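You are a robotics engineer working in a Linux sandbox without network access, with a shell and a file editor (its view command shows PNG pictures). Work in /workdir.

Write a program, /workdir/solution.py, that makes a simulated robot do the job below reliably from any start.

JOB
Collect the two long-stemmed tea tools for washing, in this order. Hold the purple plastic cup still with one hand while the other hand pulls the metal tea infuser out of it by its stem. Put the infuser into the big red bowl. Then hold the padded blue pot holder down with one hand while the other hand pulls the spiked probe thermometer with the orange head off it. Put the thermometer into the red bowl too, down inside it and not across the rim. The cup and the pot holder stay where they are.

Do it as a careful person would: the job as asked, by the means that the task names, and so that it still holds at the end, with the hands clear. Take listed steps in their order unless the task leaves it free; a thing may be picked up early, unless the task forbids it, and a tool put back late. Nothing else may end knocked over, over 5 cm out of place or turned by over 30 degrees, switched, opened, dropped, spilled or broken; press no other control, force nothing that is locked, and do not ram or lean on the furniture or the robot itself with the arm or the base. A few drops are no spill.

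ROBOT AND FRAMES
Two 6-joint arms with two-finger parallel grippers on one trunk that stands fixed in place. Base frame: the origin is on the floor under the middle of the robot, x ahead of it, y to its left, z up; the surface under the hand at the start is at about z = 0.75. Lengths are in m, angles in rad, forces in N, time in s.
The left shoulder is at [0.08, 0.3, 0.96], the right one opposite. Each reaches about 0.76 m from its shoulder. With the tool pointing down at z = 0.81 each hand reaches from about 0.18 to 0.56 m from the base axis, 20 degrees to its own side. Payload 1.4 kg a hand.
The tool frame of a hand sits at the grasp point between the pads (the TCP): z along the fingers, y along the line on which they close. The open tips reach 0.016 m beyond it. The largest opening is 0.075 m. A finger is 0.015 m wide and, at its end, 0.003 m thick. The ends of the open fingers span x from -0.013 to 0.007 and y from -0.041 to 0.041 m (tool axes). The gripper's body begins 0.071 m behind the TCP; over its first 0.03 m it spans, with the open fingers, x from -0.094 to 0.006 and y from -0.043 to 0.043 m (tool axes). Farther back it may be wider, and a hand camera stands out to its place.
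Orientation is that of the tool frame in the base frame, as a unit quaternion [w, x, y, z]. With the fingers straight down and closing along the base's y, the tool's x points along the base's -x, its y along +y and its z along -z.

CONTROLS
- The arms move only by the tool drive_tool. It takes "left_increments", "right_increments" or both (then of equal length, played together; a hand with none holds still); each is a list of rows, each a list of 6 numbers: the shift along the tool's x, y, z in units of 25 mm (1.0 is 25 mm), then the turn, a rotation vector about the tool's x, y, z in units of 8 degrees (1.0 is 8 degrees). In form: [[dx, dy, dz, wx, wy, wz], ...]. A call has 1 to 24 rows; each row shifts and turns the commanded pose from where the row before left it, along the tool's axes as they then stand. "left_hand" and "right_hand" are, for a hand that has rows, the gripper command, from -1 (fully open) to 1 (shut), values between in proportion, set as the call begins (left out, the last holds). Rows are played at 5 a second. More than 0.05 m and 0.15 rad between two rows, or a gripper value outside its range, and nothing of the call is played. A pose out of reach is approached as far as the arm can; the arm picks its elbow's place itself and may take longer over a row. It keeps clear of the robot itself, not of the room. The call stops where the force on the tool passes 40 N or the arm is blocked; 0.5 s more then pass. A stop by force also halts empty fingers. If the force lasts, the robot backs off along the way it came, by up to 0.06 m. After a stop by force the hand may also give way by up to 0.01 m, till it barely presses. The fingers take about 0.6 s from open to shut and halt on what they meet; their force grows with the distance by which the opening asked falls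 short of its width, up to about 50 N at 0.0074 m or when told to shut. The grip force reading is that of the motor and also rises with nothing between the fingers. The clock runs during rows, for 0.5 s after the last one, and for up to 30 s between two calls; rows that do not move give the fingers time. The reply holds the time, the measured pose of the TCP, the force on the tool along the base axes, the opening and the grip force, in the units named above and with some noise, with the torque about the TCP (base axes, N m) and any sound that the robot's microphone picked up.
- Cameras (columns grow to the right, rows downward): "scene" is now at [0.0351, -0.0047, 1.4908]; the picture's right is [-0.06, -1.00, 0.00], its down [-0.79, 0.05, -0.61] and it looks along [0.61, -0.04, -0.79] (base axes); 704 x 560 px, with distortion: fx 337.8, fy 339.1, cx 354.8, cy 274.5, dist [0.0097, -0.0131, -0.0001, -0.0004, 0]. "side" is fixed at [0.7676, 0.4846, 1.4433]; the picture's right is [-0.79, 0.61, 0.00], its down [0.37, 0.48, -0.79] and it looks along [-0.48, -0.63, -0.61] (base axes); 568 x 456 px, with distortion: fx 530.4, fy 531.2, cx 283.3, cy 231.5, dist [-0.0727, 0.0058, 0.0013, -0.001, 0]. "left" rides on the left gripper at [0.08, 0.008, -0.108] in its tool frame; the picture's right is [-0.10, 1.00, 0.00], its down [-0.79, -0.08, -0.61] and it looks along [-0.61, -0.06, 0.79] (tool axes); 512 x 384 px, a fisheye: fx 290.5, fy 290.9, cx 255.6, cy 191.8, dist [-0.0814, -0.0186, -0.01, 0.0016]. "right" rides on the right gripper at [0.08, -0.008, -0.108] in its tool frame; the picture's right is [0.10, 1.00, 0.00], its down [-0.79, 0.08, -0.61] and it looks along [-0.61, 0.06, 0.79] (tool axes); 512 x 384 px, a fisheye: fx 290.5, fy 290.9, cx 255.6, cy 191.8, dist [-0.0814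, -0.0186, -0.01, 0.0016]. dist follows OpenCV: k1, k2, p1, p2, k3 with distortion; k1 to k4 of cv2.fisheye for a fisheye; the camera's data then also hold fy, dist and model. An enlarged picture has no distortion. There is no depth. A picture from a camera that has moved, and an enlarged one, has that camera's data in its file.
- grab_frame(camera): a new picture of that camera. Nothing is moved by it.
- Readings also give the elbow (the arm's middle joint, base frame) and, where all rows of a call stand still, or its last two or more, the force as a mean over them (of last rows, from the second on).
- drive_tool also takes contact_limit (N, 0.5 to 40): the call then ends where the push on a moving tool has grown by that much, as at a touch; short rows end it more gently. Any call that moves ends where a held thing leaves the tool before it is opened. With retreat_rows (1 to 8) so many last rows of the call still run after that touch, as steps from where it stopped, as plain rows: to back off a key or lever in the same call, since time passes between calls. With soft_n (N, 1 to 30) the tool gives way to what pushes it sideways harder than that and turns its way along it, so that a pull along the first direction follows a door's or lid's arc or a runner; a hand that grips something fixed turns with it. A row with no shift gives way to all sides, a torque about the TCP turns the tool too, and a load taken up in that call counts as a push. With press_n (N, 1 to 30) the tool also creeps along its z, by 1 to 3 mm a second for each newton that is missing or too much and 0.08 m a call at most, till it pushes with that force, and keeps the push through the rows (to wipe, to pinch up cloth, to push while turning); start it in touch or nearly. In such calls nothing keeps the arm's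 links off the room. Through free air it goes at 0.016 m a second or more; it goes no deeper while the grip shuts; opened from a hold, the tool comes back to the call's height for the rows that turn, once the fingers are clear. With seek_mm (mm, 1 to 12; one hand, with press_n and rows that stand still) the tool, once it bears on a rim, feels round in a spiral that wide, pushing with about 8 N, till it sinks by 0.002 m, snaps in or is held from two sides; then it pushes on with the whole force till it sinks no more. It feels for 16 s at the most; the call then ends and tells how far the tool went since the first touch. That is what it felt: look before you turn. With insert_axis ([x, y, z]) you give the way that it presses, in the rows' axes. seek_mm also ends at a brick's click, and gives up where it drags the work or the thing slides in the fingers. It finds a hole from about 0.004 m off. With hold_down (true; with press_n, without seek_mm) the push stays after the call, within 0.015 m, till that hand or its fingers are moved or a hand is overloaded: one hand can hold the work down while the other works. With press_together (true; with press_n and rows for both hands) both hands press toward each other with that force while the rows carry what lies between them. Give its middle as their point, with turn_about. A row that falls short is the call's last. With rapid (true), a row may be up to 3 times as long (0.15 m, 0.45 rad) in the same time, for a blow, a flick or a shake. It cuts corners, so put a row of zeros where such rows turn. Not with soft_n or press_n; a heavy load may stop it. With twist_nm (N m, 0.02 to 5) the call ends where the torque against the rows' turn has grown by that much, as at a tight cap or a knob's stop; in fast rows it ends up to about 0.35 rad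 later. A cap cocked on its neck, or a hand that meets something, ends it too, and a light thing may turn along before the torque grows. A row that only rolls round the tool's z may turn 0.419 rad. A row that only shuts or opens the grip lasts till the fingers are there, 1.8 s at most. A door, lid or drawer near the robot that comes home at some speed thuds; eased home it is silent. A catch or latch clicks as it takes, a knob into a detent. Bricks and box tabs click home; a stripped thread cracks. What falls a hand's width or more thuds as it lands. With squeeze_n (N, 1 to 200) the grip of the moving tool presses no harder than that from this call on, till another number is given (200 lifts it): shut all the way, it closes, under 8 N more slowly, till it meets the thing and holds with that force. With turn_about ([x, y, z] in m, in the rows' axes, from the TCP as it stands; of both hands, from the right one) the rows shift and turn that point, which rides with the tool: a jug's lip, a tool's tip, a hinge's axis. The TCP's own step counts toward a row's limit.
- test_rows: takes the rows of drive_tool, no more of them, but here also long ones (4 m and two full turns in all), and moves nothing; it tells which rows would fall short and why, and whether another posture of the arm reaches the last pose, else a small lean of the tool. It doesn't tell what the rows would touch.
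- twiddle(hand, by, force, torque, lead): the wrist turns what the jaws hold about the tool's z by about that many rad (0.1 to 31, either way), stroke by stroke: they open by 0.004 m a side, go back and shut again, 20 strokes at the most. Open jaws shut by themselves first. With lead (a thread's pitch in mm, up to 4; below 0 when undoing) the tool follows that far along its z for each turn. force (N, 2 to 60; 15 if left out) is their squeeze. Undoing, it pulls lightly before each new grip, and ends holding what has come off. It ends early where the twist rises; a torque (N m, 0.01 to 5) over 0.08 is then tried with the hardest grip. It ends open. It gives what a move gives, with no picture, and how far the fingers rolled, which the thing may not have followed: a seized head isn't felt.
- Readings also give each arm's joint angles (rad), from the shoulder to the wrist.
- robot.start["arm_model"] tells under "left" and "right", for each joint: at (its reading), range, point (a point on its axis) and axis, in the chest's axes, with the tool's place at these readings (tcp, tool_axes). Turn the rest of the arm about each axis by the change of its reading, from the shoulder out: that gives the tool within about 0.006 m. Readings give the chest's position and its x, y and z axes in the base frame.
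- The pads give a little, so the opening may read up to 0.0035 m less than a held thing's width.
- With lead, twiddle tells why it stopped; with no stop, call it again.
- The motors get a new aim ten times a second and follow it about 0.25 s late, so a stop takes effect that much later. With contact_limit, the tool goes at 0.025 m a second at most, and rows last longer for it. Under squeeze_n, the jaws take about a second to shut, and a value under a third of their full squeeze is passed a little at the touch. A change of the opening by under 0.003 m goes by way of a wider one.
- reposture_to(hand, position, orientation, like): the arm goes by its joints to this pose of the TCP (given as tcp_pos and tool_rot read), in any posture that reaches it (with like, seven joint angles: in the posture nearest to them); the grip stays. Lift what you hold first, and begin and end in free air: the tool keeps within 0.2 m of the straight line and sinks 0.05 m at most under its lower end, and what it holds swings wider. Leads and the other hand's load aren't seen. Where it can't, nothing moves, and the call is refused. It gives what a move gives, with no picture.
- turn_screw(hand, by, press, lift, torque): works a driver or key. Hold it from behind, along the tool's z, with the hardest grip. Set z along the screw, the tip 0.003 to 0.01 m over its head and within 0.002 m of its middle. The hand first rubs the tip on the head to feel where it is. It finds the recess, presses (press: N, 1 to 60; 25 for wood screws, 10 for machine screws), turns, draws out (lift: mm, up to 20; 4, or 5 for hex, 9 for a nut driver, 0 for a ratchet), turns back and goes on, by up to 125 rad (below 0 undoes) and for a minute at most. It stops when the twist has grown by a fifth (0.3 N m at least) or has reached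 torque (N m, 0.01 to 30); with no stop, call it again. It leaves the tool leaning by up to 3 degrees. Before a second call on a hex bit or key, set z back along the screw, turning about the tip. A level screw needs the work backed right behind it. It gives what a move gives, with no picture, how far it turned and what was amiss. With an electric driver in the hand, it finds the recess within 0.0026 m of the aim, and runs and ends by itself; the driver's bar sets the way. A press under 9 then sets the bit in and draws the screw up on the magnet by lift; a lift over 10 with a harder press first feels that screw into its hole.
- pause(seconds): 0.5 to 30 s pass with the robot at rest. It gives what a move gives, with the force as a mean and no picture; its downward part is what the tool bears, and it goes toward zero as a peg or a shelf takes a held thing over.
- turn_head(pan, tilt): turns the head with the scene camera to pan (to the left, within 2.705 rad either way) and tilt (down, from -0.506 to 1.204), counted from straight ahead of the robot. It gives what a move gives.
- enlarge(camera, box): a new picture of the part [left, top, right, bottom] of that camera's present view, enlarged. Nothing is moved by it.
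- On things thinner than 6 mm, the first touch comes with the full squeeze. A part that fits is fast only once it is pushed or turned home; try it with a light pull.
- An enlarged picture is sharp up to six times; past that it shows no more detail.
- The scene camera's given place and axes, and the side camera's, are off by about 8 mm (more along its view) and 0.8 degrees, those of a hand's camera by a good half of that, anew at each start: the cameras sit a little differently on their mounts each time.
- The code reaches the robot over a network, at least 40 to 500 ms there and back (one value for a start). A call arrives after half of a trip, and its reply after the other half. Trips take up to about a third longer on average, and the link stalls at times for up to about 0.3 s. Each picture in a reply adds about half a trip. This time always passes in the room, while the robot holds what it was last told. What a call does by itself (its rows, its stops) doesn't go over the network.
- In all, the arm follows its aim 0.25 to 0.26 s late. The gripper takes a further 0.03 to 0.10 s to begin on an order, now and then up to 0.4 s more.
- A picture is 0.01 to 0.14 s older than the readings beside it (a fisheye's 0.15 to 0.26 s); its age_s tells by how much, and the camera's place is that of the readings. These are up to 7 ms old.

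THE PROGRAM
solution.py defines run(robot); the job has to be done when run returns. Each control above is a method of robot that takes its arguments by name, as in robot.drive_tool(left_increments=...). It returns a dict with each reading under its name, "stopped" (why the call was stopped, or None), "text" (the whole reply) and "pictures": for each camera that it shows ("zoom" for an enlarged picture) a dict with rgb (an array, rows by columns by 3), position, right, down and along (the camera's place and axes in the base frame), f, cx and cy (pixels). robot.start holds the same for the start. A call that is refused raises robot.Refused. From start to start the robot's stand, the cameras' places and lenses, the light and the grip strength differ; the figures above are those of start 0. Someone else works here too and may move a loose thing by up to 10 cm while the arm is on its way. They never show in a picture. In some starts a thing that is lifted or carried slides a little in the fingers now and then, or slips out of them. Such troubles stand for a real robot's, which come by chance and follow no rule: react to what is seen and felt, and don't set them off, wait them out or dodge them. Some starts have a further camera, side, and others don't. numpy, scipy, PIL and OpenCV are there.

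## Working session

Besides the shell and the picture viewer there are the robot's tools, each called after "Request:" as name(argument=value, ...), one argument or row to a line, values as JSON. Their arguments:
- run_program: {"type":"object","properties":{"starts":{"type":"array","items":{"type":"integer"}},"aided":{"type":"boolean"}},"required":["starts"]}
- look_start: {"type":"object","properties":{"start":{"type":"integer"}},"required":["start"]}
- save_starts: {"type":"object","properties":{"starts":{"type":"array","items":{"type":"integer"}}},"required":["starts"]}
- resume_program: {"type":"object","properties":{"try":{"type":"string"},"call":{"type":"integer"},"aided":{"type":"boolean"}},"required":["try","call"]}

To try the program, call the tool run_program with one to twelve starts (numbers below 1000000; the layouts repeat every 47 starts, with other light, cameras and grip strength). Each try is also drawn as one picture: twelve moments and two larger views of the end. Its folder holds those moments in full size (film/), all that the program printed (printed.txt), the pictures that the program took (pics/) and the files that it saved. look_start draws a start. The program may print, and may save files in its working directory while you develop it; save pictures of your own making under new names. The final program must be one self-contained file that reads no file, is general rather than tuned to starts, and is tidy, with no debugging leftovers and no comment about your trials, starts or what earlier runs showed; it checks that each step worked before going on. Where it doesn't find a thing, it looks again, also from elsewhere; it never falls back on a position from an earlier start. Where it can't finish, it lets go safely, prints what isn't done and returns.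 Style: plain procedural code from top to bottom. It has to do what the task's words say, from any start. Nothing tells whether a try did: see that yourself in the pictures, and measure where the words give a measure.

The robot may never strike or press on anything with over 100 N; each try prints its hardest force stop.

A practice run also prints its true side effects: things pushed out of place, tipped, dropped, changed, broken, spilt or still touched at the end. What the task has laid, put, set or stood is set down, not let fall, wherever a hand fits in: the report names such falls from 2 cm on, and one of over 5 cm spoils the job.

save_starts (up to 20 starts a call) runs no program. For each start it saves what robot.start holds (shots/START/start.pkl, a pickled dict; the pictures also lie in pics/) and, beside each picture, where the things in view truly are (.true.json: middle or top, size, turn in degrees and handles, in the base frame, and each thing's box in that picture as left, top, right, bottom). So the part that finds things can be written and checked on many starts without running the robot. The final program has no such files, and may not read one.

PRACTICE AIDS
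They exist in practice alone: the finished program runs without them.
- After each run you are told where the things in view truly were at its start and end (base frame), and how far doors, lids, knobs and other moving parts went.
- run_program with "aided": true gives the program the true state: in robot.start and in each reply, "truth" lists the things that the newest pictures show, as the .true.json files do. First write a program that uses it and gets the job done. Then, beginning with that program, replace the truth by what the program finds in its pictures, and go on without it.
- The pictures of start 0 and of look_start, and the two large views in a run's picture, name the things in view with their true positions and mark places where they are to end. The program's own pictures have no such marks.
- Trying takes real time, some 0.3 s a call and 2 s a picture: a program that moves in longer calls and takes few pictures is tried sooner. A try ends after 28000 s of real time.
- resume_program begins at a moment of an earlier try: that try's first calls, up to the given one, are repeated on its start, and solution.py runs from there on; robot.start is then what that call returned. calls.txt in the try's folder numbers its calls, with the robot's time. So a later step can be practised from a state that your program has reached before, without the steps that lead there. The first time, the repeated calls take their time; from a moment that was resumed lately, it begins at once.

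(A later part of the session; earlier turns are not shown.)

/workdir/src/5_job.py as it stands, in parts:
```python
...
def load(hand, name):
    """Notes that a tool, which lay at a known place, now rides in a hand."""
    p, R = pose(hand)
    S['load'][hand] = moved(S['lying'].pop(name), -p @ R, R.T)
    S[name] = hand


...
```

```bash
cd /workdir && cat > dev/i4.py <<'E'
import pickle,numpy as np
rows=pickle.load(open('/workdir/dev/i3.pkl','rb'))
np.set_printoptions(suppress=True,linewidth=200)
typ=np.array([0.5,0.75,0.36,0.33,0.5,0.85,0.7,0.95])
for use in([0,1,2,3,4,5,6,7],[0,1,2,4,5,6],[0,1,2,5,6],[0,1,2,5,7],[0,1,2,4,5]):
    sc=[((r[7][use]/typ[use,None]).min(0),r) for r in rows]
    pos=sorted(round(float(s.max()),2) for s,r in sc if r[0] and r[6][0]>0.43)
    neg=sorted([(s.max(),s.argmax(),r) for s,r in sc if not(r[0] and r[6][0]>0.43)],key=lambda x:-x[0])
    print(use,pos)
    for s,k,r in neg[:10 if len(use) in(8,6) else 4]:print('   %.2f'%s,r[0],r[1:5],2*k,r[7][:,k].round(2))
E
python3 dev/i4.py | sed 's/np.int64//; s/array//'
```

```text
[0, 1, 2, 3, 4, 5, 6, 7] [0.18, 0.21, 0.85, 0.86, 0.87, 1.01, 1.01, 1.01, 1.02, 1.04, 1.06, 1.08, 1.12, 1.15]
   1.44 False ('018_start8', 248, 'right', ([ 0.576, -0.012])) 222 [0.75 1.44 1.52 2.31 0.73 1.41 1.01 1.81]
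   1.21 False ('018_start8', 153, 'scene', ([ 0.578, -0.039])) 222 [0.83 1.2  0.52 1.26 0.79 1.48 0.84 1.3 ]
   1.20 False ('018_start8', 152, 'scene', ([ 0.578, -0.039])) 222 [0.83 1.2  0.48 1.25 0.79 1.46 0.84 1.3 ]
   1.19 False ('016_start33', 41, 'scene', ([ 0.537, -0.048])) 210 [0.8  1.11 0.67 1.15 0.67 2.   0.83 1.18]
   1.13 False ('018_start38', 57, 'scene', ([ 0.535, -0.296])) 146 [0.88 1.13 0.7  0.37 0.6  1.28 0.93 1.19]
   1.12 False ('015_start29', 55, 'scene', ([ 0.559, -0.065])) 200 [0.81 1.17 0.94 0.65 0.7  2.45 0.78 1.55]
   1.12 False ('016_start33', 130, 'scene', ([ 0.406, -0.068])) 62 [0.6  1.01 0.4  0.53 0.58 1.9  1.3  1.27]
   1.11 False ('016_start33', 43, 'scene', ([ 0.537, -0.048])) 210 [0.82 1.12 0.68 1.14 0.67 2.01 0.78 1.19]
   1.10 False ('015_start29', 50, 'scene', ([ 0.559, -0.065])) 200 [0.74 1.09 1.05 1.39 0.62 1.91 0.77 1.44]
   1.09 False ('018_start38', 56, 'scene', ([ 0.535, -0.297])) 144 [0.9  1.07 0.53 0.58 0.54 1.23 0.93 1.25]
[0, 1, 2, 4, 5, 6] [0.36, 0.37, 0.85, 0.86, 0.87, 1.01, 1.03, 1.03, 1.04, 1.04, 1.06, 1.08, 1.12, 1.15]
   1.44 False ('018_start8', 248, 'right', ([ 0.576, -0.012])) 222 [0.75 1.44 1.52 2.31 0.73 1.41 1.01 1.81]
   1.25 False ('018_start38', 57, 'scene', ([ 0.535, -0.296])) 148 [0.88 1.1  0.56 0.34 0.63 1.27 0.93 1.15]
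   1.21 False ('018_start8', 153, 'scene', ([ 0.578, -0.039])) 222 [0.83 1.2  0.52 1.26 0.79 1.48 0.84 1.3 ]
   1.20 False ('018_start8', 152, 'scene', ([ 0.578, -0.039])) 222 [0.83 1.2  0.48 1.25 0.79 1.46 0.84 1.3 ]
   1.19 False ('016_start33', 41, 'scene', ([ 0.537, -0.048])) 210 [0.8  1.11 0.67 1.15 0.67 2.   0.83 1.18]
   1.18 False ('018_start38', 56, 'scene', ([ 0.535, -0.297])) 148 [0.9  1.07 0.43 0.33 0.62 1.25 0.93 1.15]
   1.15 False ('016_start33', 130, 'scene', ([ 0.399, -0.096])) 26 [0.58 1.01 0.42 0.35 1.04 2.5  1.06 0.64]
   1.12 False ('015_start29', 55, 'scene', ([ 0.559, -0.065])) 200 [0.81 1.17 0.94 0.65 0.7  2.45 0.78 1.55]
   1.12 False ('016_start33', 130, 'scene', ([ 0.406, -0.068])) 62 [0.6  1.01 0.4  0.53 0.58 1.9  1.3  1.27]
   1.11 False ('016_start33', 43, 'scene', ([ 0.537, -0.048])) 210 [0.82 1.12 0.68 1.14 0.67 2.01 0.78 1.19]
[0, 1, 2, 5, 6] [0.36, 0.37, 0.85, 0.86, 0.88, 1.01, 1.03, 1.04, 1.04, 1.06, 1.08, 1.09, 1.14, 1.15]
   1.44 False ('018_start8', 248, 'right', ([ 0.576, -0.012])) 220 [0.75 1.31 0.8  1.11 0.2  1.31 1.01 1.56]
   1.33 False ('018_start38', 57, 'scene', ([ 0.535, -0.296])) 146 [0.88 1.13 0.7  0.37 0.6  1.28 0.93 1.19]
   1.33 False ('018_start38', 56, 'scene', ([ 0.535, -0.297])) 144 [0.9  1.07 0.53 0.58 0.54 1.23 0.93 1.25]
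   1.30 False ('015_start25', 51, 'scene', ([ 0.555, -0.158])) 170 [1.04 1.15 0.48 1.28 0.54 1.55 0.91 1.5 ]
[0, 1, 2, 5, 7] [0.36, 0.37, 0.87, 0.88, 0.91, 1.01, 1.01, 1.02, 1.04, 1.04, 1.06, 1.11, 1.14, 1.15]
   1.63 False ('015_start29', 55, 'scene', ([ 0.559, -0.065])) 202 [0.81 1.24 1.09 0.83 0.83 2.48 0.78 1.6 ]
   1.53 False ('015_start27', 56, 'scene', ([ 0.548, -0.01 ])) 204 [0.79 1.26 0.88 1.71 0.98 1.3  0.76 1.45]
   1.53 False ('016_start33', 132, 'scene', ([ 0.548, -0.042])) 196 [0.78 1.14 0.93 2.06 0.86 1.69 0.74 1.57]
   1.51 False ('018_start8', 248, 'right', ([ 0.576, -0.012])) 220 [0.75 1.31 0.8  1.11 0.2  1.31 1.01 1.56]
[0, 1, 2, 4, 5] [0.36, 0.37, 0.87, 0.87, 0.91, 1.01, 1.03, 1.03, 1.04, 1.04, 1.06, 1.11, 1.12, 1.15]
   1.63 False ('015_start29', 55, 'scene', ([ 0.559, -0.065])) 202 [0.81 1.24 1.09 0.83 0.83 2.48 0.78 1.6 ]
   1.56 False ('016_start33', 132, 'scene', ([ 0.548, -0.042])) 198 [0.78 1.19 1.14 1.78 0.92 1.73 0.74 1.4 ]
   1.53 False ('015_start27', 56, 'scene', ([ 0.548, -0.01 ])) 204 [0.79 1.26 0.88 1.71 0.98 1.3  0.76 1.45]
   1.51 False ('016_start33', 43, 'scene', ([ 0.537, -0.048])) 212 [0.82 1.13 0.92 1.52 0.85 2.15 0.78 1.36]
```

```bash
cd /workdir && cat > dev/i4.py <<'E'
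import pickle,numpy as np
rows=pickle.load(open('/workdir/dev/i3.pkl','rb'))
np.set_printoptions(suppress=True,linewidth=200)
typ=np.array([0.5,0.75,0.36,0.33,0.5,0.85,0.7,0.95])
inb=lambda r:np.hypot(r[4][0]-0.53,r[4][1]+0.08)<0.145 or np.hypot(r[4][0]-0.535,r[4][1]+0.296)<0.01
for use in([0,1,2,3,4,5,6,7],[0,1,2,4,5,6],[0,1,2,4,5],[0,1,2,5,6]):
    sc=[((r[7][use]/typ[use,None]).min(0),r) for r in rows]
    neg=sorted([(s.max(),s.argmax(),r) for s,r in sc if not(r[0] and r[6][0]>0.43) and not inb(r)],key=lambda x:-x[0])
    print(use);seen=set();n=0
    for s,k,r in neg:
        key=(r[1],round(r[4][0],1),round(r[4][1],1))
        if key in seen:continue
        seen.add(key);n+=1
        if n<=9:print('   %.2f'%s,r[0],r[1:5],2*k,r[7][:,k].round(2))
E
python3 dev/i4.py | sed 's/np.int64//; s/array//'
```

```text
[0, 1, 2, 3, 4, 5, 6, 7]
   0.85 False ('016_start32', 8, 'scene', ([0.379, 0.042])) 344 [0.42 0.75 0.48 0.73 0.52 1.29 1.   1.12]
   0.80 False ('016_start31', 7, 'scene', ([0.425, 0.165])) 280 [0.49 0.93 0.61 0.26 0.47 0.74 0.83 0.77]
   0.78 False ('018_start8', 51, 'right', ([0.387, 0.022])) 96 [0.46 0.73 0.28 0.47 0.93 0.74 0.82 0.84]
   0.75 False ('018_start7', 23, 'left', ([0.733, 0.08 ])) 152 [0.53 0.74 0.27 0.43 0.45 1.79 1.32 1.13]
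   0.74 False ('018_start7', 17, 'scene', ([0.419, 0.176])) 272 [0.37 0.73 0.33 0.67 0.86 1.17 0.9  0.84]
   0.71 False ('018_start38', 54, 'right', ([0.39 , 0.021])) 36 [0.44 0.86 0.38 0.81 0.36 1.16 0.7  0.76]
   0.71 True ('018_start8', 53, 'scene', ([ 0.37 , -0.162])) 294 [0.42 0.56 0.49 0.32 0.35 2.42 0.62 0.76]
   0.70 False ('016_start32', 8, 'scene', ([0.813, 0.286])) 188 [0.37 0.53 0.43 0.42 0.68 0.61 0.53 0.77]
   0.69 False ('015_start27', 51, 'scene', ([0.449, 0.256])) 182 [0.38 0.65 0.34 0.6  0.63 0.59 0.75 1.18]
[0, 1, 2, 4, 5, 6]
   1.01 False ('016_start31', 41, 'scene', ([0.423, 0.174])) 274 [0.51 0.77 0.45 0.13 0.69 2.39 0.84 0.7 ]
   0.93 False ('018_start7', 20, 'scene', ([0.419, 0.177])) 276 [0.46 1.09 1.05 0.15 0.77 2.49 0.84 0.65]
   0.92 False ('018_start8', 51, 'right', ([0.387, 0.022])) 38 [0.46 1.16 0.35 0.58 0.64 1.77 0.82 0.69]
   0.88 False ('018_start38', 54, 'right', ([0.39 , 0.021])) 38 [0.44 0.89 0.47 0.5  0.65 1.15 0.7  0.59]
   0.85 False ('016_start32', 8, 'scene', ([0.379, 0.042])) 344 [0.42 0.75 0.48 0.73 0.52 1.29 1.   1.12]
   0.75 False ('018_start7', 23, 'left', ([0.733, 0.08 ])) 152 [0.53 0.74 0.27 0.43 0.45 1.79 1.32 1.13]
   0.71 True ('018_start8', 53, 'scene', ([ 0.37 , -0.162])) 294 [0.42 0.56 0.49 0.32 0.35 2.42 0.62 0.76]
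   0.71 False ('018_start8', 153, 'scene', ([0.466, 0.132])) 272 [0.35 0.73 0.75 0.09 0.47 2.2  0.64 0.77]
   0.71 False ('015_start29', 55, 'scene', ([0.504, 0.195])) 268 [0.44 0.61 0.25 0.49 0.91 0.73 0.55 0.07]
[0, 1, 2, 4, 5]
   1.01 False ('016_start31', 41, 'scene', ([0.423, 0.174])) 274 [0.51 0.77 0.45 0.13 0.69 2.39 0.84 0.7 ]
   0.93 False ('018_start7', 20, 'scene', ([0.419, 0.177])) 276 [0.46 1.09 1.05 0.15 0.77 2.49 0.84 0.65]
   0.92 False ('018_start8', 51, 'right', ([0.387, 0.022])) 38 [0.46 1.16 0.35 0.58 0.64 1.77 0.82 0.69]
   0.88 False ('018_start38', 54, 'right', ([0.39 , 0.021])) 38 [0.44 0.89 0.47 0.5  0.65 1.15 0.7  0.59]
   0.85 False ('016_start32', 8, 'scene', ([0.379, 0.042])) 344 [0.42 0.75 0.48 0.73 0.52 1.29 1.   1.12]
   0.75 False ('018_start7', 23, 'left', ([0.733, 0.08 ])) 152 [0.53 0.74 0.27 0.43 0.45 1.79 1.32 1.13]
   0.72 False ('016_start32', 7, 'scene', ([0.506, 0.219])) 256 [0.41 0.92 0.28 1.07 1.01 0.61 0.48 1.08]
   0.71 True ('018_start8', 53, 'scene', ([ 0.37 , -0.162])) 294 [0.42 0.56 0.49 0.32 0.35 2.42 0.62 0.76]
   0.71 False ('018_start8', 153, 'scene', ([0.466, 0.132])) 272 [0.35 0.73 0.75 0.09 0.47 2.2  0.64 0.77]
[0, 1, 2, 5, 6]
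   1.01 False ('016_start31', 41, 'scene', ([0.423, 0.174])) 274 [0.51 0.77 0.45 0.13 0.69 2.39 0.84 0.7 ]
   1.00 False ('015_start23', 8, 'right', ([0.488, 0.126])) 258 [ 0.5   0.79  0.54  0.59 -0.6   0.91  0.99  1.22]
   0.93 False ('018_start7', 20, 'scene', ([0.419, 0.177])) 276 [0.46 1.09 1.05 0.15 0.77 2.49 0.84 0.65]
   0.92 False ('016_start32', 40, 'scene', ([ 0.671, -0.02 ])) 202 [0.61 0.85 1.14 1.15 0.2  1.26 0.65 0.95]
   0.92 False ('018_start8', 51, 'right', ([0.387, 0.022])) 38 [0.46 1.16 0.35 0.58 0.64 1.77 0.82 0.69]
   0.89 False ('015_start27', 8, 'right', ([0.44 , 0.171])) 256 [ 0.52  1.16  0.32  0.3  -1.78  1.64  0.99  1.26]
   0.88 False ('018_start38', 54, 'right', ([0.39 , 0.021])) 36 [0.44 0.86 0.38 0.81 0.36 1.16 0.7  0.76]
   0.85 False ('016_start32', 8, 'scene', ([0.379, 0.042])) 340 [ 0.42  0.73  0.41  0.7  -0.06  0.77  1.    1.31]
   0.84 True ('018_start8', 54, 'scene', ([ 0.37 , -0.162])) 296 [0.42 0.65 0.44 0.4  0.22 2.28 0.63 0.77]
```

```bash
cd /workdir && ls && wc -l src/*.py && cat build.sh && cat src/1_head.py src/2_arm.py
```

```text
__pycache__
build.sh
dev
pics
runs
shots
solution.py
src
src_v1
start0
  154 src/1_head.py
  143 src/2_arm.py
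  180 src/3_move.py
  468 src/4_see.py
  382 src/5_job.py
  111 src/debug.py
 1438 total
#!/bin/sh
cd /workdir
cat src/[0-9]_*.py > solution.py
[ "$1" = final ] || { cat src/debug.py; echo "FAULT = ${FAULT:-None}"; } >> solution.py
python3 -m py_compile solution.py
"""Takes the tea infuser out of the cup and the thermometer off the pot holder, and lays both in the bowl.

The arms' readings are off by some millimetres and degrees, so every picture refines one estimate that holds
both the arms' errors and the places of the things. Hand poses are searched for against a model of the table.
"""
import cv2
import numpy as np
from scipy.spatial.distance import cdist
from scipy.spatial.transform import Rotation

UP = np.array([0.0, 0.0, 1.0])
TABLE = 0.75
MAT = 0.004
OPEN, EMPTY = 0.075, 0.0012
OTHER = {'left': 'right', 'right': 'left'}
SIDE = {'left': 1, 'right': -1}
JOINTS = [0, 1, 3, 4, 5, 6]
STIFFNESS = np.array([80, 80, 80, 10, 10, 10])
STRETCH, STRAIGHT_ELBOW = 0.516, 0.24  # From shoulder to wrist with a straight arm, and the elbow's angle then.
LEAST_BEND = 0.6  # A straighter elbow is too near the end of the reach to be steered.

# Profiles (radius, height over the foot) and sizes of the things.
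CUP = np.array([[0.0266, 0], [0.0357, 0.095]])
BOWL = np.array([[0.051, 0], [0.0675, 0.015], [0.0806, 0.03], [0.0913, 0.043], [0.097, 0.06], [0.103, 0.078],
                 [0.107, 0.096], [0.1095, 0.101]])
BOWL_INSIDE = np.array([[0, 0.007], [0.05, 0.007], [0.064, 0.017], [0.077, 0.032], [0.087, 0.045], [0.093, 0.061],
                        [0.099, 0.079], [0.104, 0.101]])
PAD_SIDE, PAD_TOP = 0.184, 0.012
PROBE_TIP = 0.154
KNOB, STEM_GRIP = 0.132, 0.104  # From the end of the infuser's basket.

# Where each unknown lies in the estimate. An arm has six joint offsets, a shift of its base and a small shift and
# turn that hold only near its last picture. A thing has x, y, the height of its foot and its turn.
SLOT = {'left': slice(0, 15), 'right': slice(15, 30), 'scene': slice(30, 36), 'cup': slice(36, 40),
        'bowl': slice(40, 44), 'pad': slice(44, 48), 'head': slice(48, 52)}
ARM_SPREAD = np.r_[0.01, 0.011, 0.008, 0.055, 0.025, 0.05, np.repeat([0.002, 0.0014, 0.005], 3)]
ARM_DRIFT = np.repeat([0.003, 0.008, 0.0015, 0, 0], 3)
SCENE_SPREAD = np.array([0.008, 0.008, 0.01, 0.015, 0.015, 0.015])
FOOT = {'cup': TABLE, 'bowl': TABLE + MAT, 'pad': TABLE, 'head': TABLE + PAD_TOP}
ROUGH = {'cup': 0.0005, 'bowl': 0.001, 'pad': 0.004, 'head': 0.0006}
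COLOUR = {'cup': 'purple', 'bowl': 'red', 'pad': 'blue', 'head': 'red'}

S = {}


class Trouble(Exception):
    """A step that did not work."""


# ---------------------------------------------------------------- geometry

def unit(v):
    return np.asarray(v, float) / np.linalg.norm(v)


def turn(vector):
    return cv2.Rodrigues(np.asarray(vector, float))[0]


def turn_vector(matrix):
    return Rotation.from_matrix(matrix).as_rotvec()


def level(heading):
    return np.array([np.cos(np.radians(heading)), np.sin(np.radians(heading)), 0.0])


def heading_of(v):
    return np.degrees(np.arctan2(v[1], v[0]))


def frame(heading, pitch, roll=0.0):
    """Tool axes that point along a heading and down by a pitch (degrees). Unrolled, the camera is underneath."""
    z = level(heading) * np.cos(np.radians(pitch)) - UP * np.sin(np.radians(pitch))
    y = level(heading + 90)
    return np.column_stack([np.cross(y, z), y, z]) @ turn([0, 0, np.radians(roll)])


def lathe(profile, n=48):
    a = np.arange(n) * 2 * np.pi / n
    return np.vstack([np.column_stack([r * np.cos(a), r * np.sin(a), np.full(n, z)]) for r, z in profile])


def slab(length, width, corner, heights):
    a = (np.arange(32) + 0.5) * np.pi / 16
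    x = np.sign(np.cos(a)) * (length / 2 - corner) + corner * np.cos(a)
    y = np.sign(np.sin(a)) * (width / 2 - corner) + corner * np.sin(a)
    return np.vstack([np.column_stack([x, y, np.full(32, z)]) for z in heights])


def rod(a, b, radius, n):
    return np.column_stack([np.linspace(a, b, n), np.full(n, radius)])


def balls(points, radius):
    return np.column_stack([points, np.full(len(points), radius)])


def moved(spheres, p, R):
    return np.column_stack([spheres[:, :3] @ R.T + p, spheres[:, 3]])


def own_frame(spheres, shape):
    """Origin and axes of a shape, given its spheres somewhere else."""
    a, b = shape[:, :3] - shape[:, :3].mean(0), spheres[:, :3] - spheres[:, :3].mean(0)
    R = Rotation.align_vectors(b, a)[0].as_matrix()
    return spheres[:, :3].mean(0) - R @ shape[:, :3].mean(0), R


def lowest(spheres):
    return (spheres[:, 2] - spheres[:, 3]).min()


def gap(a, b):
    return (cdist(a[:, :3], b[:, :3]) - a[:, 3:] - b[:, 3]).min()


def from_profile(points, foot, profile):
    """Distance of points from the wall of a round thing."""
    q = np.column_stack([np.hypot(*(points[:, :2] - foot[:2]).T), points[:, 2] - foot[2]])[:, None] - profile[:-1]
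    edge = np.diff(profile, axis=0)
    t = np.clip((q * edge).sum(2) / (edge * edge).sum(1), 0, 1)
    return np.linalg.norm(q - t[..., None] * edge, axis=2).min(1)


SHAPE = {'cup': lathe(CUP), 'bowl': lathe(BOWL), 'pad': slab(PAD_SIDE, PAD_SIDE, 0.034, [0.005, 0.009]),
         'head': np.vstack([slab(0.0756, 0.0274, 0.0128, [0.004, 0.0123]), slab(0.068, 0.02, 0.009, [0.0005, 0.0165])])}

# Both tools as spheres, lying along x: the infuser from its basket's end, the thermometer from its head's middle.
INFUSER = np.vstack([balls(lathe([(0.018, h) for h in (0.002, 0.023, 0.044)], 10)[:, [2, 0, 1]], 0.002),
                     rod([0.05, 0, 0], [0.12, 0, 0], 0.003, 8), rod([0.13, 0, 0], [0.134, 0, 0], 0.009, 2)])
THERMOMETER = np.vstack([balls(slab(0.06, 0.012, 0.0055, [0])[::2], 0.008),
                         rod([0.04, 0, 0], [PROBE_TIP - 0.002, 0, 0], 0.002, 12)])

# For a thin part and for the thermometer's head: the opening to get round it, and the widths that it may read in the grip.
THIN, THICK = dict(opening=0.032, widths=(EMPTY, 0.009)), dict(opening=0.05, widths=(0.012, 0.033))

# The tools in their order: where one may be held when it lies (the best place first), the squeeze, and the least area of
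# the bowl's red that it covers.
TOOLS = {'infuser': dict(shape=INFUSER, holds=[dict(THIN, x=x) for x in (0.085, 0.105, 0.068)], squeeze=40, area=0.0005),
         'thermometer': dict(shape=THERMOMETER, holds=[dict(THICK, x=0.008)] + [dict(THIN, x=x) for x in (0.06, 0.095)],
                             squeeze=30, area=0.0003)}


def place(name):
    x, y, z, yaw = S['x'][SLOT[name]]
    return np.array([x, y, z]), turn([0, 0, yaw])


def surface(point):
    """The height of what lies under a point: the pot holder, or else the table with or without a mat."""
    foot, R = place('pad')
    return TABLE + (PAD_TOP if np.abs((point - foot) @ R)[:2].max() < PAD_SIDE / 2 else MAT / 2)


# ---------------------------------------------------------------- the arms and the room they need

def joints(hand):
    return S['joints'][hand].copy()


def shoulder(hand):
    return S['chest'] + S['model'][hand]['point'][1]


def chain(hand, q):
    """TCP, tool axes, joint points and joint axes of the arm model at the angles q."""
    model = S['model'][hand]
    R, t, points, axes = np.eye(3), S['chest'], [], []
    for k in JOINTS:
        points.append(R @ model['point'][k] + t)
        axes.append(R @ model['axis'][k])
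        R = R @ turn(model['axis'][k] * (q[k] - model['at'][k]))
        t = points[-1] - R @ model['point'][k]
    return R @ model['tcp'] + t, R @ model['tool_axes'].T, np.array(points), np.array(axes)


def jacobian(p, points, axes):
    return np.vstack([np.cross(axes, p - points).T, 0.2 * axes.T])


def read_pose(hand):
    return np.array(S['now'][hand + '_tcp_pos']), Rotation.from_quat(np.roll(S['now'][hand + '_tool_rot'], -1)).as_matrix()


def note(reply):
    """Takes over new readings. The tool's pose is read more finely than the joints, so it corrects them."""
    S['now'] = reply
    for hand in OTHER:
        q, (p, R) = np.array(reply[hand + '_joint angles'], float), read_pose(hand)
        at, axes_now, points, axes = chain(hand, q)
        J, error = jacobian(at, points, axes), np.r_[p - at, 0.2 * turn_vector(R @ axes_now.T)]
        S['joints'][hand] = q + np.insert(np.linalg.solve(J.T @ J + 1e-3 * np.eye(6), J.T @ error), 2, 0)


def base_shift(hand, error):
    """The readings are calibrated at the start pose: there, this shift makes up for the joints' offsets."""
    return error[6:9] - S['levers'][hand] @ error[:6]


def true_chain(hand, q, x=None):
    error = (S['x'] if x is None else x)[SLOT[hand]]
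    p, R, points, axes = chain(hand, q + np.insert(error[:6], 2, 0))
    shift = base_shift(hand, error) + error[9:12]
    return p + shift, turn(error[12:]) @ R, points + shift, axes


def pose(hand):
    return true_chain(hand, joints(hand))[:2]


def limits(hand, points):
    """The joints' usable ranges. The elbow must stay bent, truly and as read, and by about the same angle."""
    low, high = S['model'][hand]['range'].T + np.array([[0.06], [-0.06]])
    farther = base_shift(hand, S['x'][SLOT[hand]]) @ unit(points[3] - points[1])
    read = np.linspace(LEAST_BEND, 1.6, 400)
    true = STRAIGHT_ELBOW + 2 * np.arccos(np.minimum(1, np.cos((read - STRAIGHT_ELBOW) / 2) + farther / STRETCH))
    low[[2, 3, 5]] = 0, read[np.argmax((true > LEAST_BEND) & (np.abs(true - read) < 0.33))], 0.25
    high[[2, 4, 5]] = 0, 1.25, 2.9
    return low, high


def solve(hand, p, R, q):
    """Joint angles near q that bring the tool nearest to a pose, and by how much they miss it."""
    for _ in range(20):
        at, axes_now, points, axes = true_chain(hand, q)
        low, high = limits(hand, points)
        error = np.r_[p - at, 0.2 * cv2.Rodrigues(R @ axes_now.T)[0][:, 0]]
        J = np.insert(jacobian(at, points, axes), 2, 0, axis=1)
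        for _ in range(2):
            step = np.linalg.solve(J.T @ J + 1e-5 * np.eye(7), J.T @ error)
            J[:, ((q <= low + 0.004) & (step < 0)) | ((q >= high) & (step > 0))] = 0
        after = np.clip(q + step * min(1, 0.5 / (np.abs(step).max() + 1e-9)), low, high)
        if np.abs(after - q).max() < 5e-4:
            break
        q = after
    return q, np.linalg.norm(error)


def strain(hand, q):
    """Grows towards 1 for each joint that nears the end of its range."""
    low, high = limits(hand, true_chain(hand, q)[2])
    return np.exp(-np.minimum(q - low, high - q)[JOINTS] / 0.08).sum()


def finger():
    points = []
    for z in np.linspace(0.0145, -0.067, 10):
        edge, thick = np.interp(z, [-0.058, 0.016], [-0.094, -0.011]), np.interp(z, [-0.058, 0.016], [0.025, 0.003])
        for x in np.linspace(edge + 0.0015, 0.0075, 2 + int((0.009 - edge) / 0.012)):
            points += [[x, y, z] for y in ([0.0015, thick - 0.0015] if thick > 0.005 else [thick / 2])]
    return balls(np.array(points), 0.002)


FINGER = finger()
RAILS = balls(np.array([[x, y, z] for x in np.linspace(-0.089, 0.003, 9) for y in np.linspace(-0.04, 0.04, 8)
                        for z in (-0.071, -0.087) if z > -0.08 or abs(y) > 0.039 or abs(x + 0.043) > 0.045]), 0.006)
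MOTOR = rod([-0.044, 0, -0.11], [-0.044, 0, -0.19], 0.035, 4)
LENS = np.vstack([rod([-0.01, 0, -0.118], [0.075, 0, -0.118], 0.008, 9), [[0.086, 0, -0.116, 0.016]]])


def parts(hand, q, opening):
    """The arm as groups of spheres: two fingers, rails, motor, camera, three links and what the hand holds."""
    p, R, points, _ = true_chain(hand, q)
    one = FINGER + [0, opening / 2, 0, 0]
    lens = LENS + np.outer(np.linspace(0, 1, len(LENS)), [0, S['eye'][hand]['position'][1], 0, 0])
    groups = [moved(g, p, R) for g in (one, one * [1, -1, 1, 1], RAILS, MOTOR, lens)]
    groups += [rod(points[1], points[2], 0.05, 5), rod(points[2], points[3], 0.045, 7), rod(points[3], points[4], 0.04, 3)]
    return groups + ([moved(S['load'][hand], p, R)] if hand in S['load'] else [])


def body(hand, q=None, opening=None):
    return np.vstack(parts(hand, joints(hand) if q is None else q,
                           S['now'][hand + '_gripper_width'] if opening is None else opening))


def room(spheres, skip=()):
    """The least distance of spheres from the table and the things on it."""
    spheres = spheres[spheres[:, 2] - spheres[:, 3] < TABLE + 0.19]
    if not len(spheres):
        return 0.04
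    P, away = spheres[:, :3], [np.full(len(spheres), 0.08)]
    if 'table' not in skip:
        away.append(P[:, 2] - TABLE - MAT)
    if 'bowl' not in skip:
        foot = place('bowl')[0]
        away.append(from_profile(P, foot, np.vstack([[0, 0.004], BOWL[1:]]) - [0.002, 0]) - 0.003)
    if 'cup' not in skip:
        foot = place('cup')[0]
        away.append(from_profile(P, foot, CUP))
    if 'pad' not in skip:
        foot, R = place('pad')
        out = np.abs((P - foot) @ R) - [PAD_SIDE / 2, PAD_SIDE / 2, PAD_TOP]
        away.append(np.linalg.norm(np.maximum(out, 0), axis=1) + np.minimum(out.max(1), 0))
    least = (np.min(away, 0) - spheres[:, 3]).min()
    return min([least, 0.04] + [gap(spheres, s) for name, s in S['lying'].items() if name not in skip])
```

```bash
cd /workdir && cat src/3_move.py
```

```text
# ---------------------------------------------------------------- moving

def call(robot, **arguments):
    note(robot.drive_tool(**arguments))
    return not S['now']['stopped'] and 'out of reach' not in S['now']['text']


def friction_band(hand, q):
    """How far each joint's aim must lead before the joint follows."""
    points = chain(hand, q)[2]
    return np.array([0.0035, 0.025 * np.linalg.norm((points[4] - points[1])[:2]), 0, 0.006, 0.006, 0.004, 0.003])


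def between(hand, route, step):
    """Joint angles along a route, at most a step of the tool apart."""
    path = []
    for a, b in zip(route, route[1:]):
        (p, R), (p2, R2) = chain(hand, a)[:2], chain(hand, b)[:2]
        span = max(np.linalg.norm(p2 - p), np.linalg.norm(turn_vector(R.T @ R2)) / 4, np.abs(b - a).max() / 8, 1e-6)
        path += list(np.linspace(a, b, int(np.ceil(span / step)) + 1)[1:])
    return path


def drive(robot, hand, route, step=0.025, free=True):
    """Plays a route of joint angles, leading each joint by its friction; returns how far off the tool ends.

    What the joints then lack is sag in free air, which later moves keep making up for; else it is a push to undo.
    """
    q, slack = joints(hand), S['slack'][hand]
    p, R = chain(hand, q + slack)[:2]
    rows = []
    for goal in between(hand, [q] + route, step):
        band = friction_band(hand, goal)
        q, slack = goal, np.clip(slack + 12 * (goal - q), -band, band)
        p2, R2 = chain(hand, q + slack)[:2]
        w = turn_vector(R.T @ R2)
        n = 1 + int(max(np.linalg.norm(p2 - p) / (1.8 * step), np.linalg.norm(w) / 0.14))
        for _ in range(n):
            rows.append((np.r_[R.T @ (p2 - p) / 0.025, w / np.radians(8)] / n).tolist())
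            R = R @ turn(w / n)
        p = p2
    rows += [[0.0] * 6] * 2
    for i in range(0, len(rows), 24):
        if not call(robot, **{hand + '_increments': rows[i:i + 24]}):
            S['slack'][hand] = np.zeros(7)
            raise Trouble('the %s arm was stopped: %s' % (hand, S['now']['stopped'] or 'out of reach'))
    S['slack'][hand] = slack if free else q + slack - joints(hand)
    if hand in S['load'] and S['now'][hand + '_gripper_width'] < EMPTY:
        raise Trouble('the %s hand has lost its load' % hand)
    return np.linalg.norm(chain(hand, q)[0] - chain(hand, joints(hand))[0])


def line(hand, p, R):
    """Postures along a straight line from where the tool is to a pose."""
    p0, R0 = pose(hand)
    w, route = turn_vector(R0.T @ R), [joints(hand)]
    for t in np.linspace(0, 1, 2 + int(np.linalg.norm(p - p0) / 0.02))[1:]:
        route.append(solve(hand, p0 + t * (p - p0), R0 @ turn(t * w), route[-1])[0])
    return route[1:]


def straight(robot, hand, p, R, within=0.012, step=0.007):
    """Moves the tool along a line through free air and corrects until it is that near."""
    for _ in range(4):
        route = line(hand, p, R)
        if np.linalg.norm(true_chain(hand, route[-1])[0] - p) > within + 0.006:
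            raise Trouble('the %s hand cannot reach that far' % hand)
        miss = drive(robot, hand, route, step)
        if not within < miss < 0.03:
            break
    if miss > within + 0.004:
        raise Trouble('the %s hand did not get where it was sent' % hand)


def posture(hand, p, R):
    return solve(hand, p, R, S['model'][hand]['at'])


def park_posture(hand):
    return posture(hand, np.array([0.34, 0.37 * SIDE[hand], TABLE + 0.25]), frame(0, 75))[0]


def way_to(hand, goal):
    """The shortest of some routes to a posture that keeps clear of the things and the other arm."""
    start, other = joints(hand), body(OTHER[hand])

    def free(q):
        spheres = body(hand, q)
        return min(room(spheres), gap(spheres, other))

    def raised(q, height, back):
        p, R = true_chain(hand, q)[:2]
        return solve(hand, p + height * UP - back * unit((p - shoulder(hand)) * [1, 1, 0]), R, q)[0]

    routes = [[]]
    for height, back in ((0.05, 0), (0.1, 0), (0.06, 0.06), (0.15, 0.05)):
        a, b = raised(start, height, back), raised(goal, height, back)
        routes += [[a], [b], [a, b]]
    routes.append([a, park_posture(hand), b])
    ends, best = min(free(start), free(goal)), (-1, [])
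    for via in routes:
        path = between(hand, [start] + via + [goal], 0.02)
        margins = [free(q) - min(0.025, ends - 0.004 + 0.004 * min(i, len(path) - 1 - i)) for i, q in enumerate(path)]
        if min(margins) > best[0]:
            best = min(margins), via
        if best[0] >= 0:
            break
    return best[1] + [goal]


def travel(robot, hand, p, R):
    if drive(robot, hand, way_to(hand, posture(hand, p, R)[0])) > 0.045:
        raise Trouble('the %s arm was held up' % hand)


def back_out(robot, hand):
    """If the hand is at work on something, it lets go and leaves by the way noted for that."""
    if hand in S['exit']:
        opening, shift = S['exit'].pop(hand)
        if opening:
            open_to(robot, hand, opening)
        p, R = pose(hand)
        drive(robot, hand, line(hand, p + shift, R), 0.008)


def park(robot, hand):
    back_out(robot, hand)
    if np.abs(joints(hand) - park_posture(hand)).max() > 0.1:
        drive(robot, hand, way_to(hand, park_posture(hand)))


def open_to(robot, hand, opening):
    call(robot, **{hand + '_increments': [[0.0] * 6] * 3, hand + '_hand': float(1 - 2 * opening / OPEN)})


def grip(robot, hand, squeeze, widths):
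    """Shuts the fingers and tells whether they hold something of the right width."""
    call(robot, squeeze_n=squeeze, **{hand + '_increments': [[0.0] * 6] * 7, hand + '_hand': 1.0})
    return widths[0] < S['now'][hand + '_gripper_width'] < widths[1]


def lower(robot, hand, pose_at):
    """Comes down in small steps until the hand no longer follows, and eases off; pose_at maps a height to a pose."""
    lagged = False
    for up in np.arange(0.022, -0.03, -0.006):
        p, R = pose_at(up)
        before = pose(hand)[0][2]
        drive(robot, hand, line(hand, p, R), 0.004, free=False)
        now = pose(hand)[0][2]
        if now - p[2] > 0.005 and (up < 0.006 or (lagged and before - now < 0.003)):
            break
        lagged = now - p[2] > 0.004
    drive(robot, hand, [joints(hand)], free=False)


def search(cost, bounds, tries=300, near=None):
    """The cheapest point found in a box: spread samples first, then ever smaller steps from the best."""
    rng, (low, high) = S['random'], np.array(bounds, float).T
    samples = rng.uniform(low, high, (tries // 3, len(low))) if near is None else [near]
    least, best = min(((cost(v), v) for v in samples), key=lambda pair: pair[0])
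    for spread in np.geomspace(0.25 if near is None else 0.08, 0.02, tries):
        v = np.clip(best + spread * (high - low) * rng.normal(size=len(low)) * (rng.random(len(low)) < 0.5), low, high)
        value = cost(v)
        if value < least:
            least, best = value, v
    return best, least


def effort(hand, p, R, q=None, leeway=0.0):
    """The posture for a pose, and a cost that grows as the pose nears or leaves the arm's reach."""
    q, miss = solve(hand, p, R, S['model'][hand]['at'] if q is None else q)
    return q, 150 * max(0, miss - leeway) + 0.3 * strain(hand, q)


def penalty(gaps):
    """Grows as gaps shrink; one gap of nothing costs 1."""
    gaps = np.array(gaps)
    return np.sum(np.exp(-np.maximum(gaps, 0) / 0.006) - np.minimum(gaps, 0) / 0.006)
```

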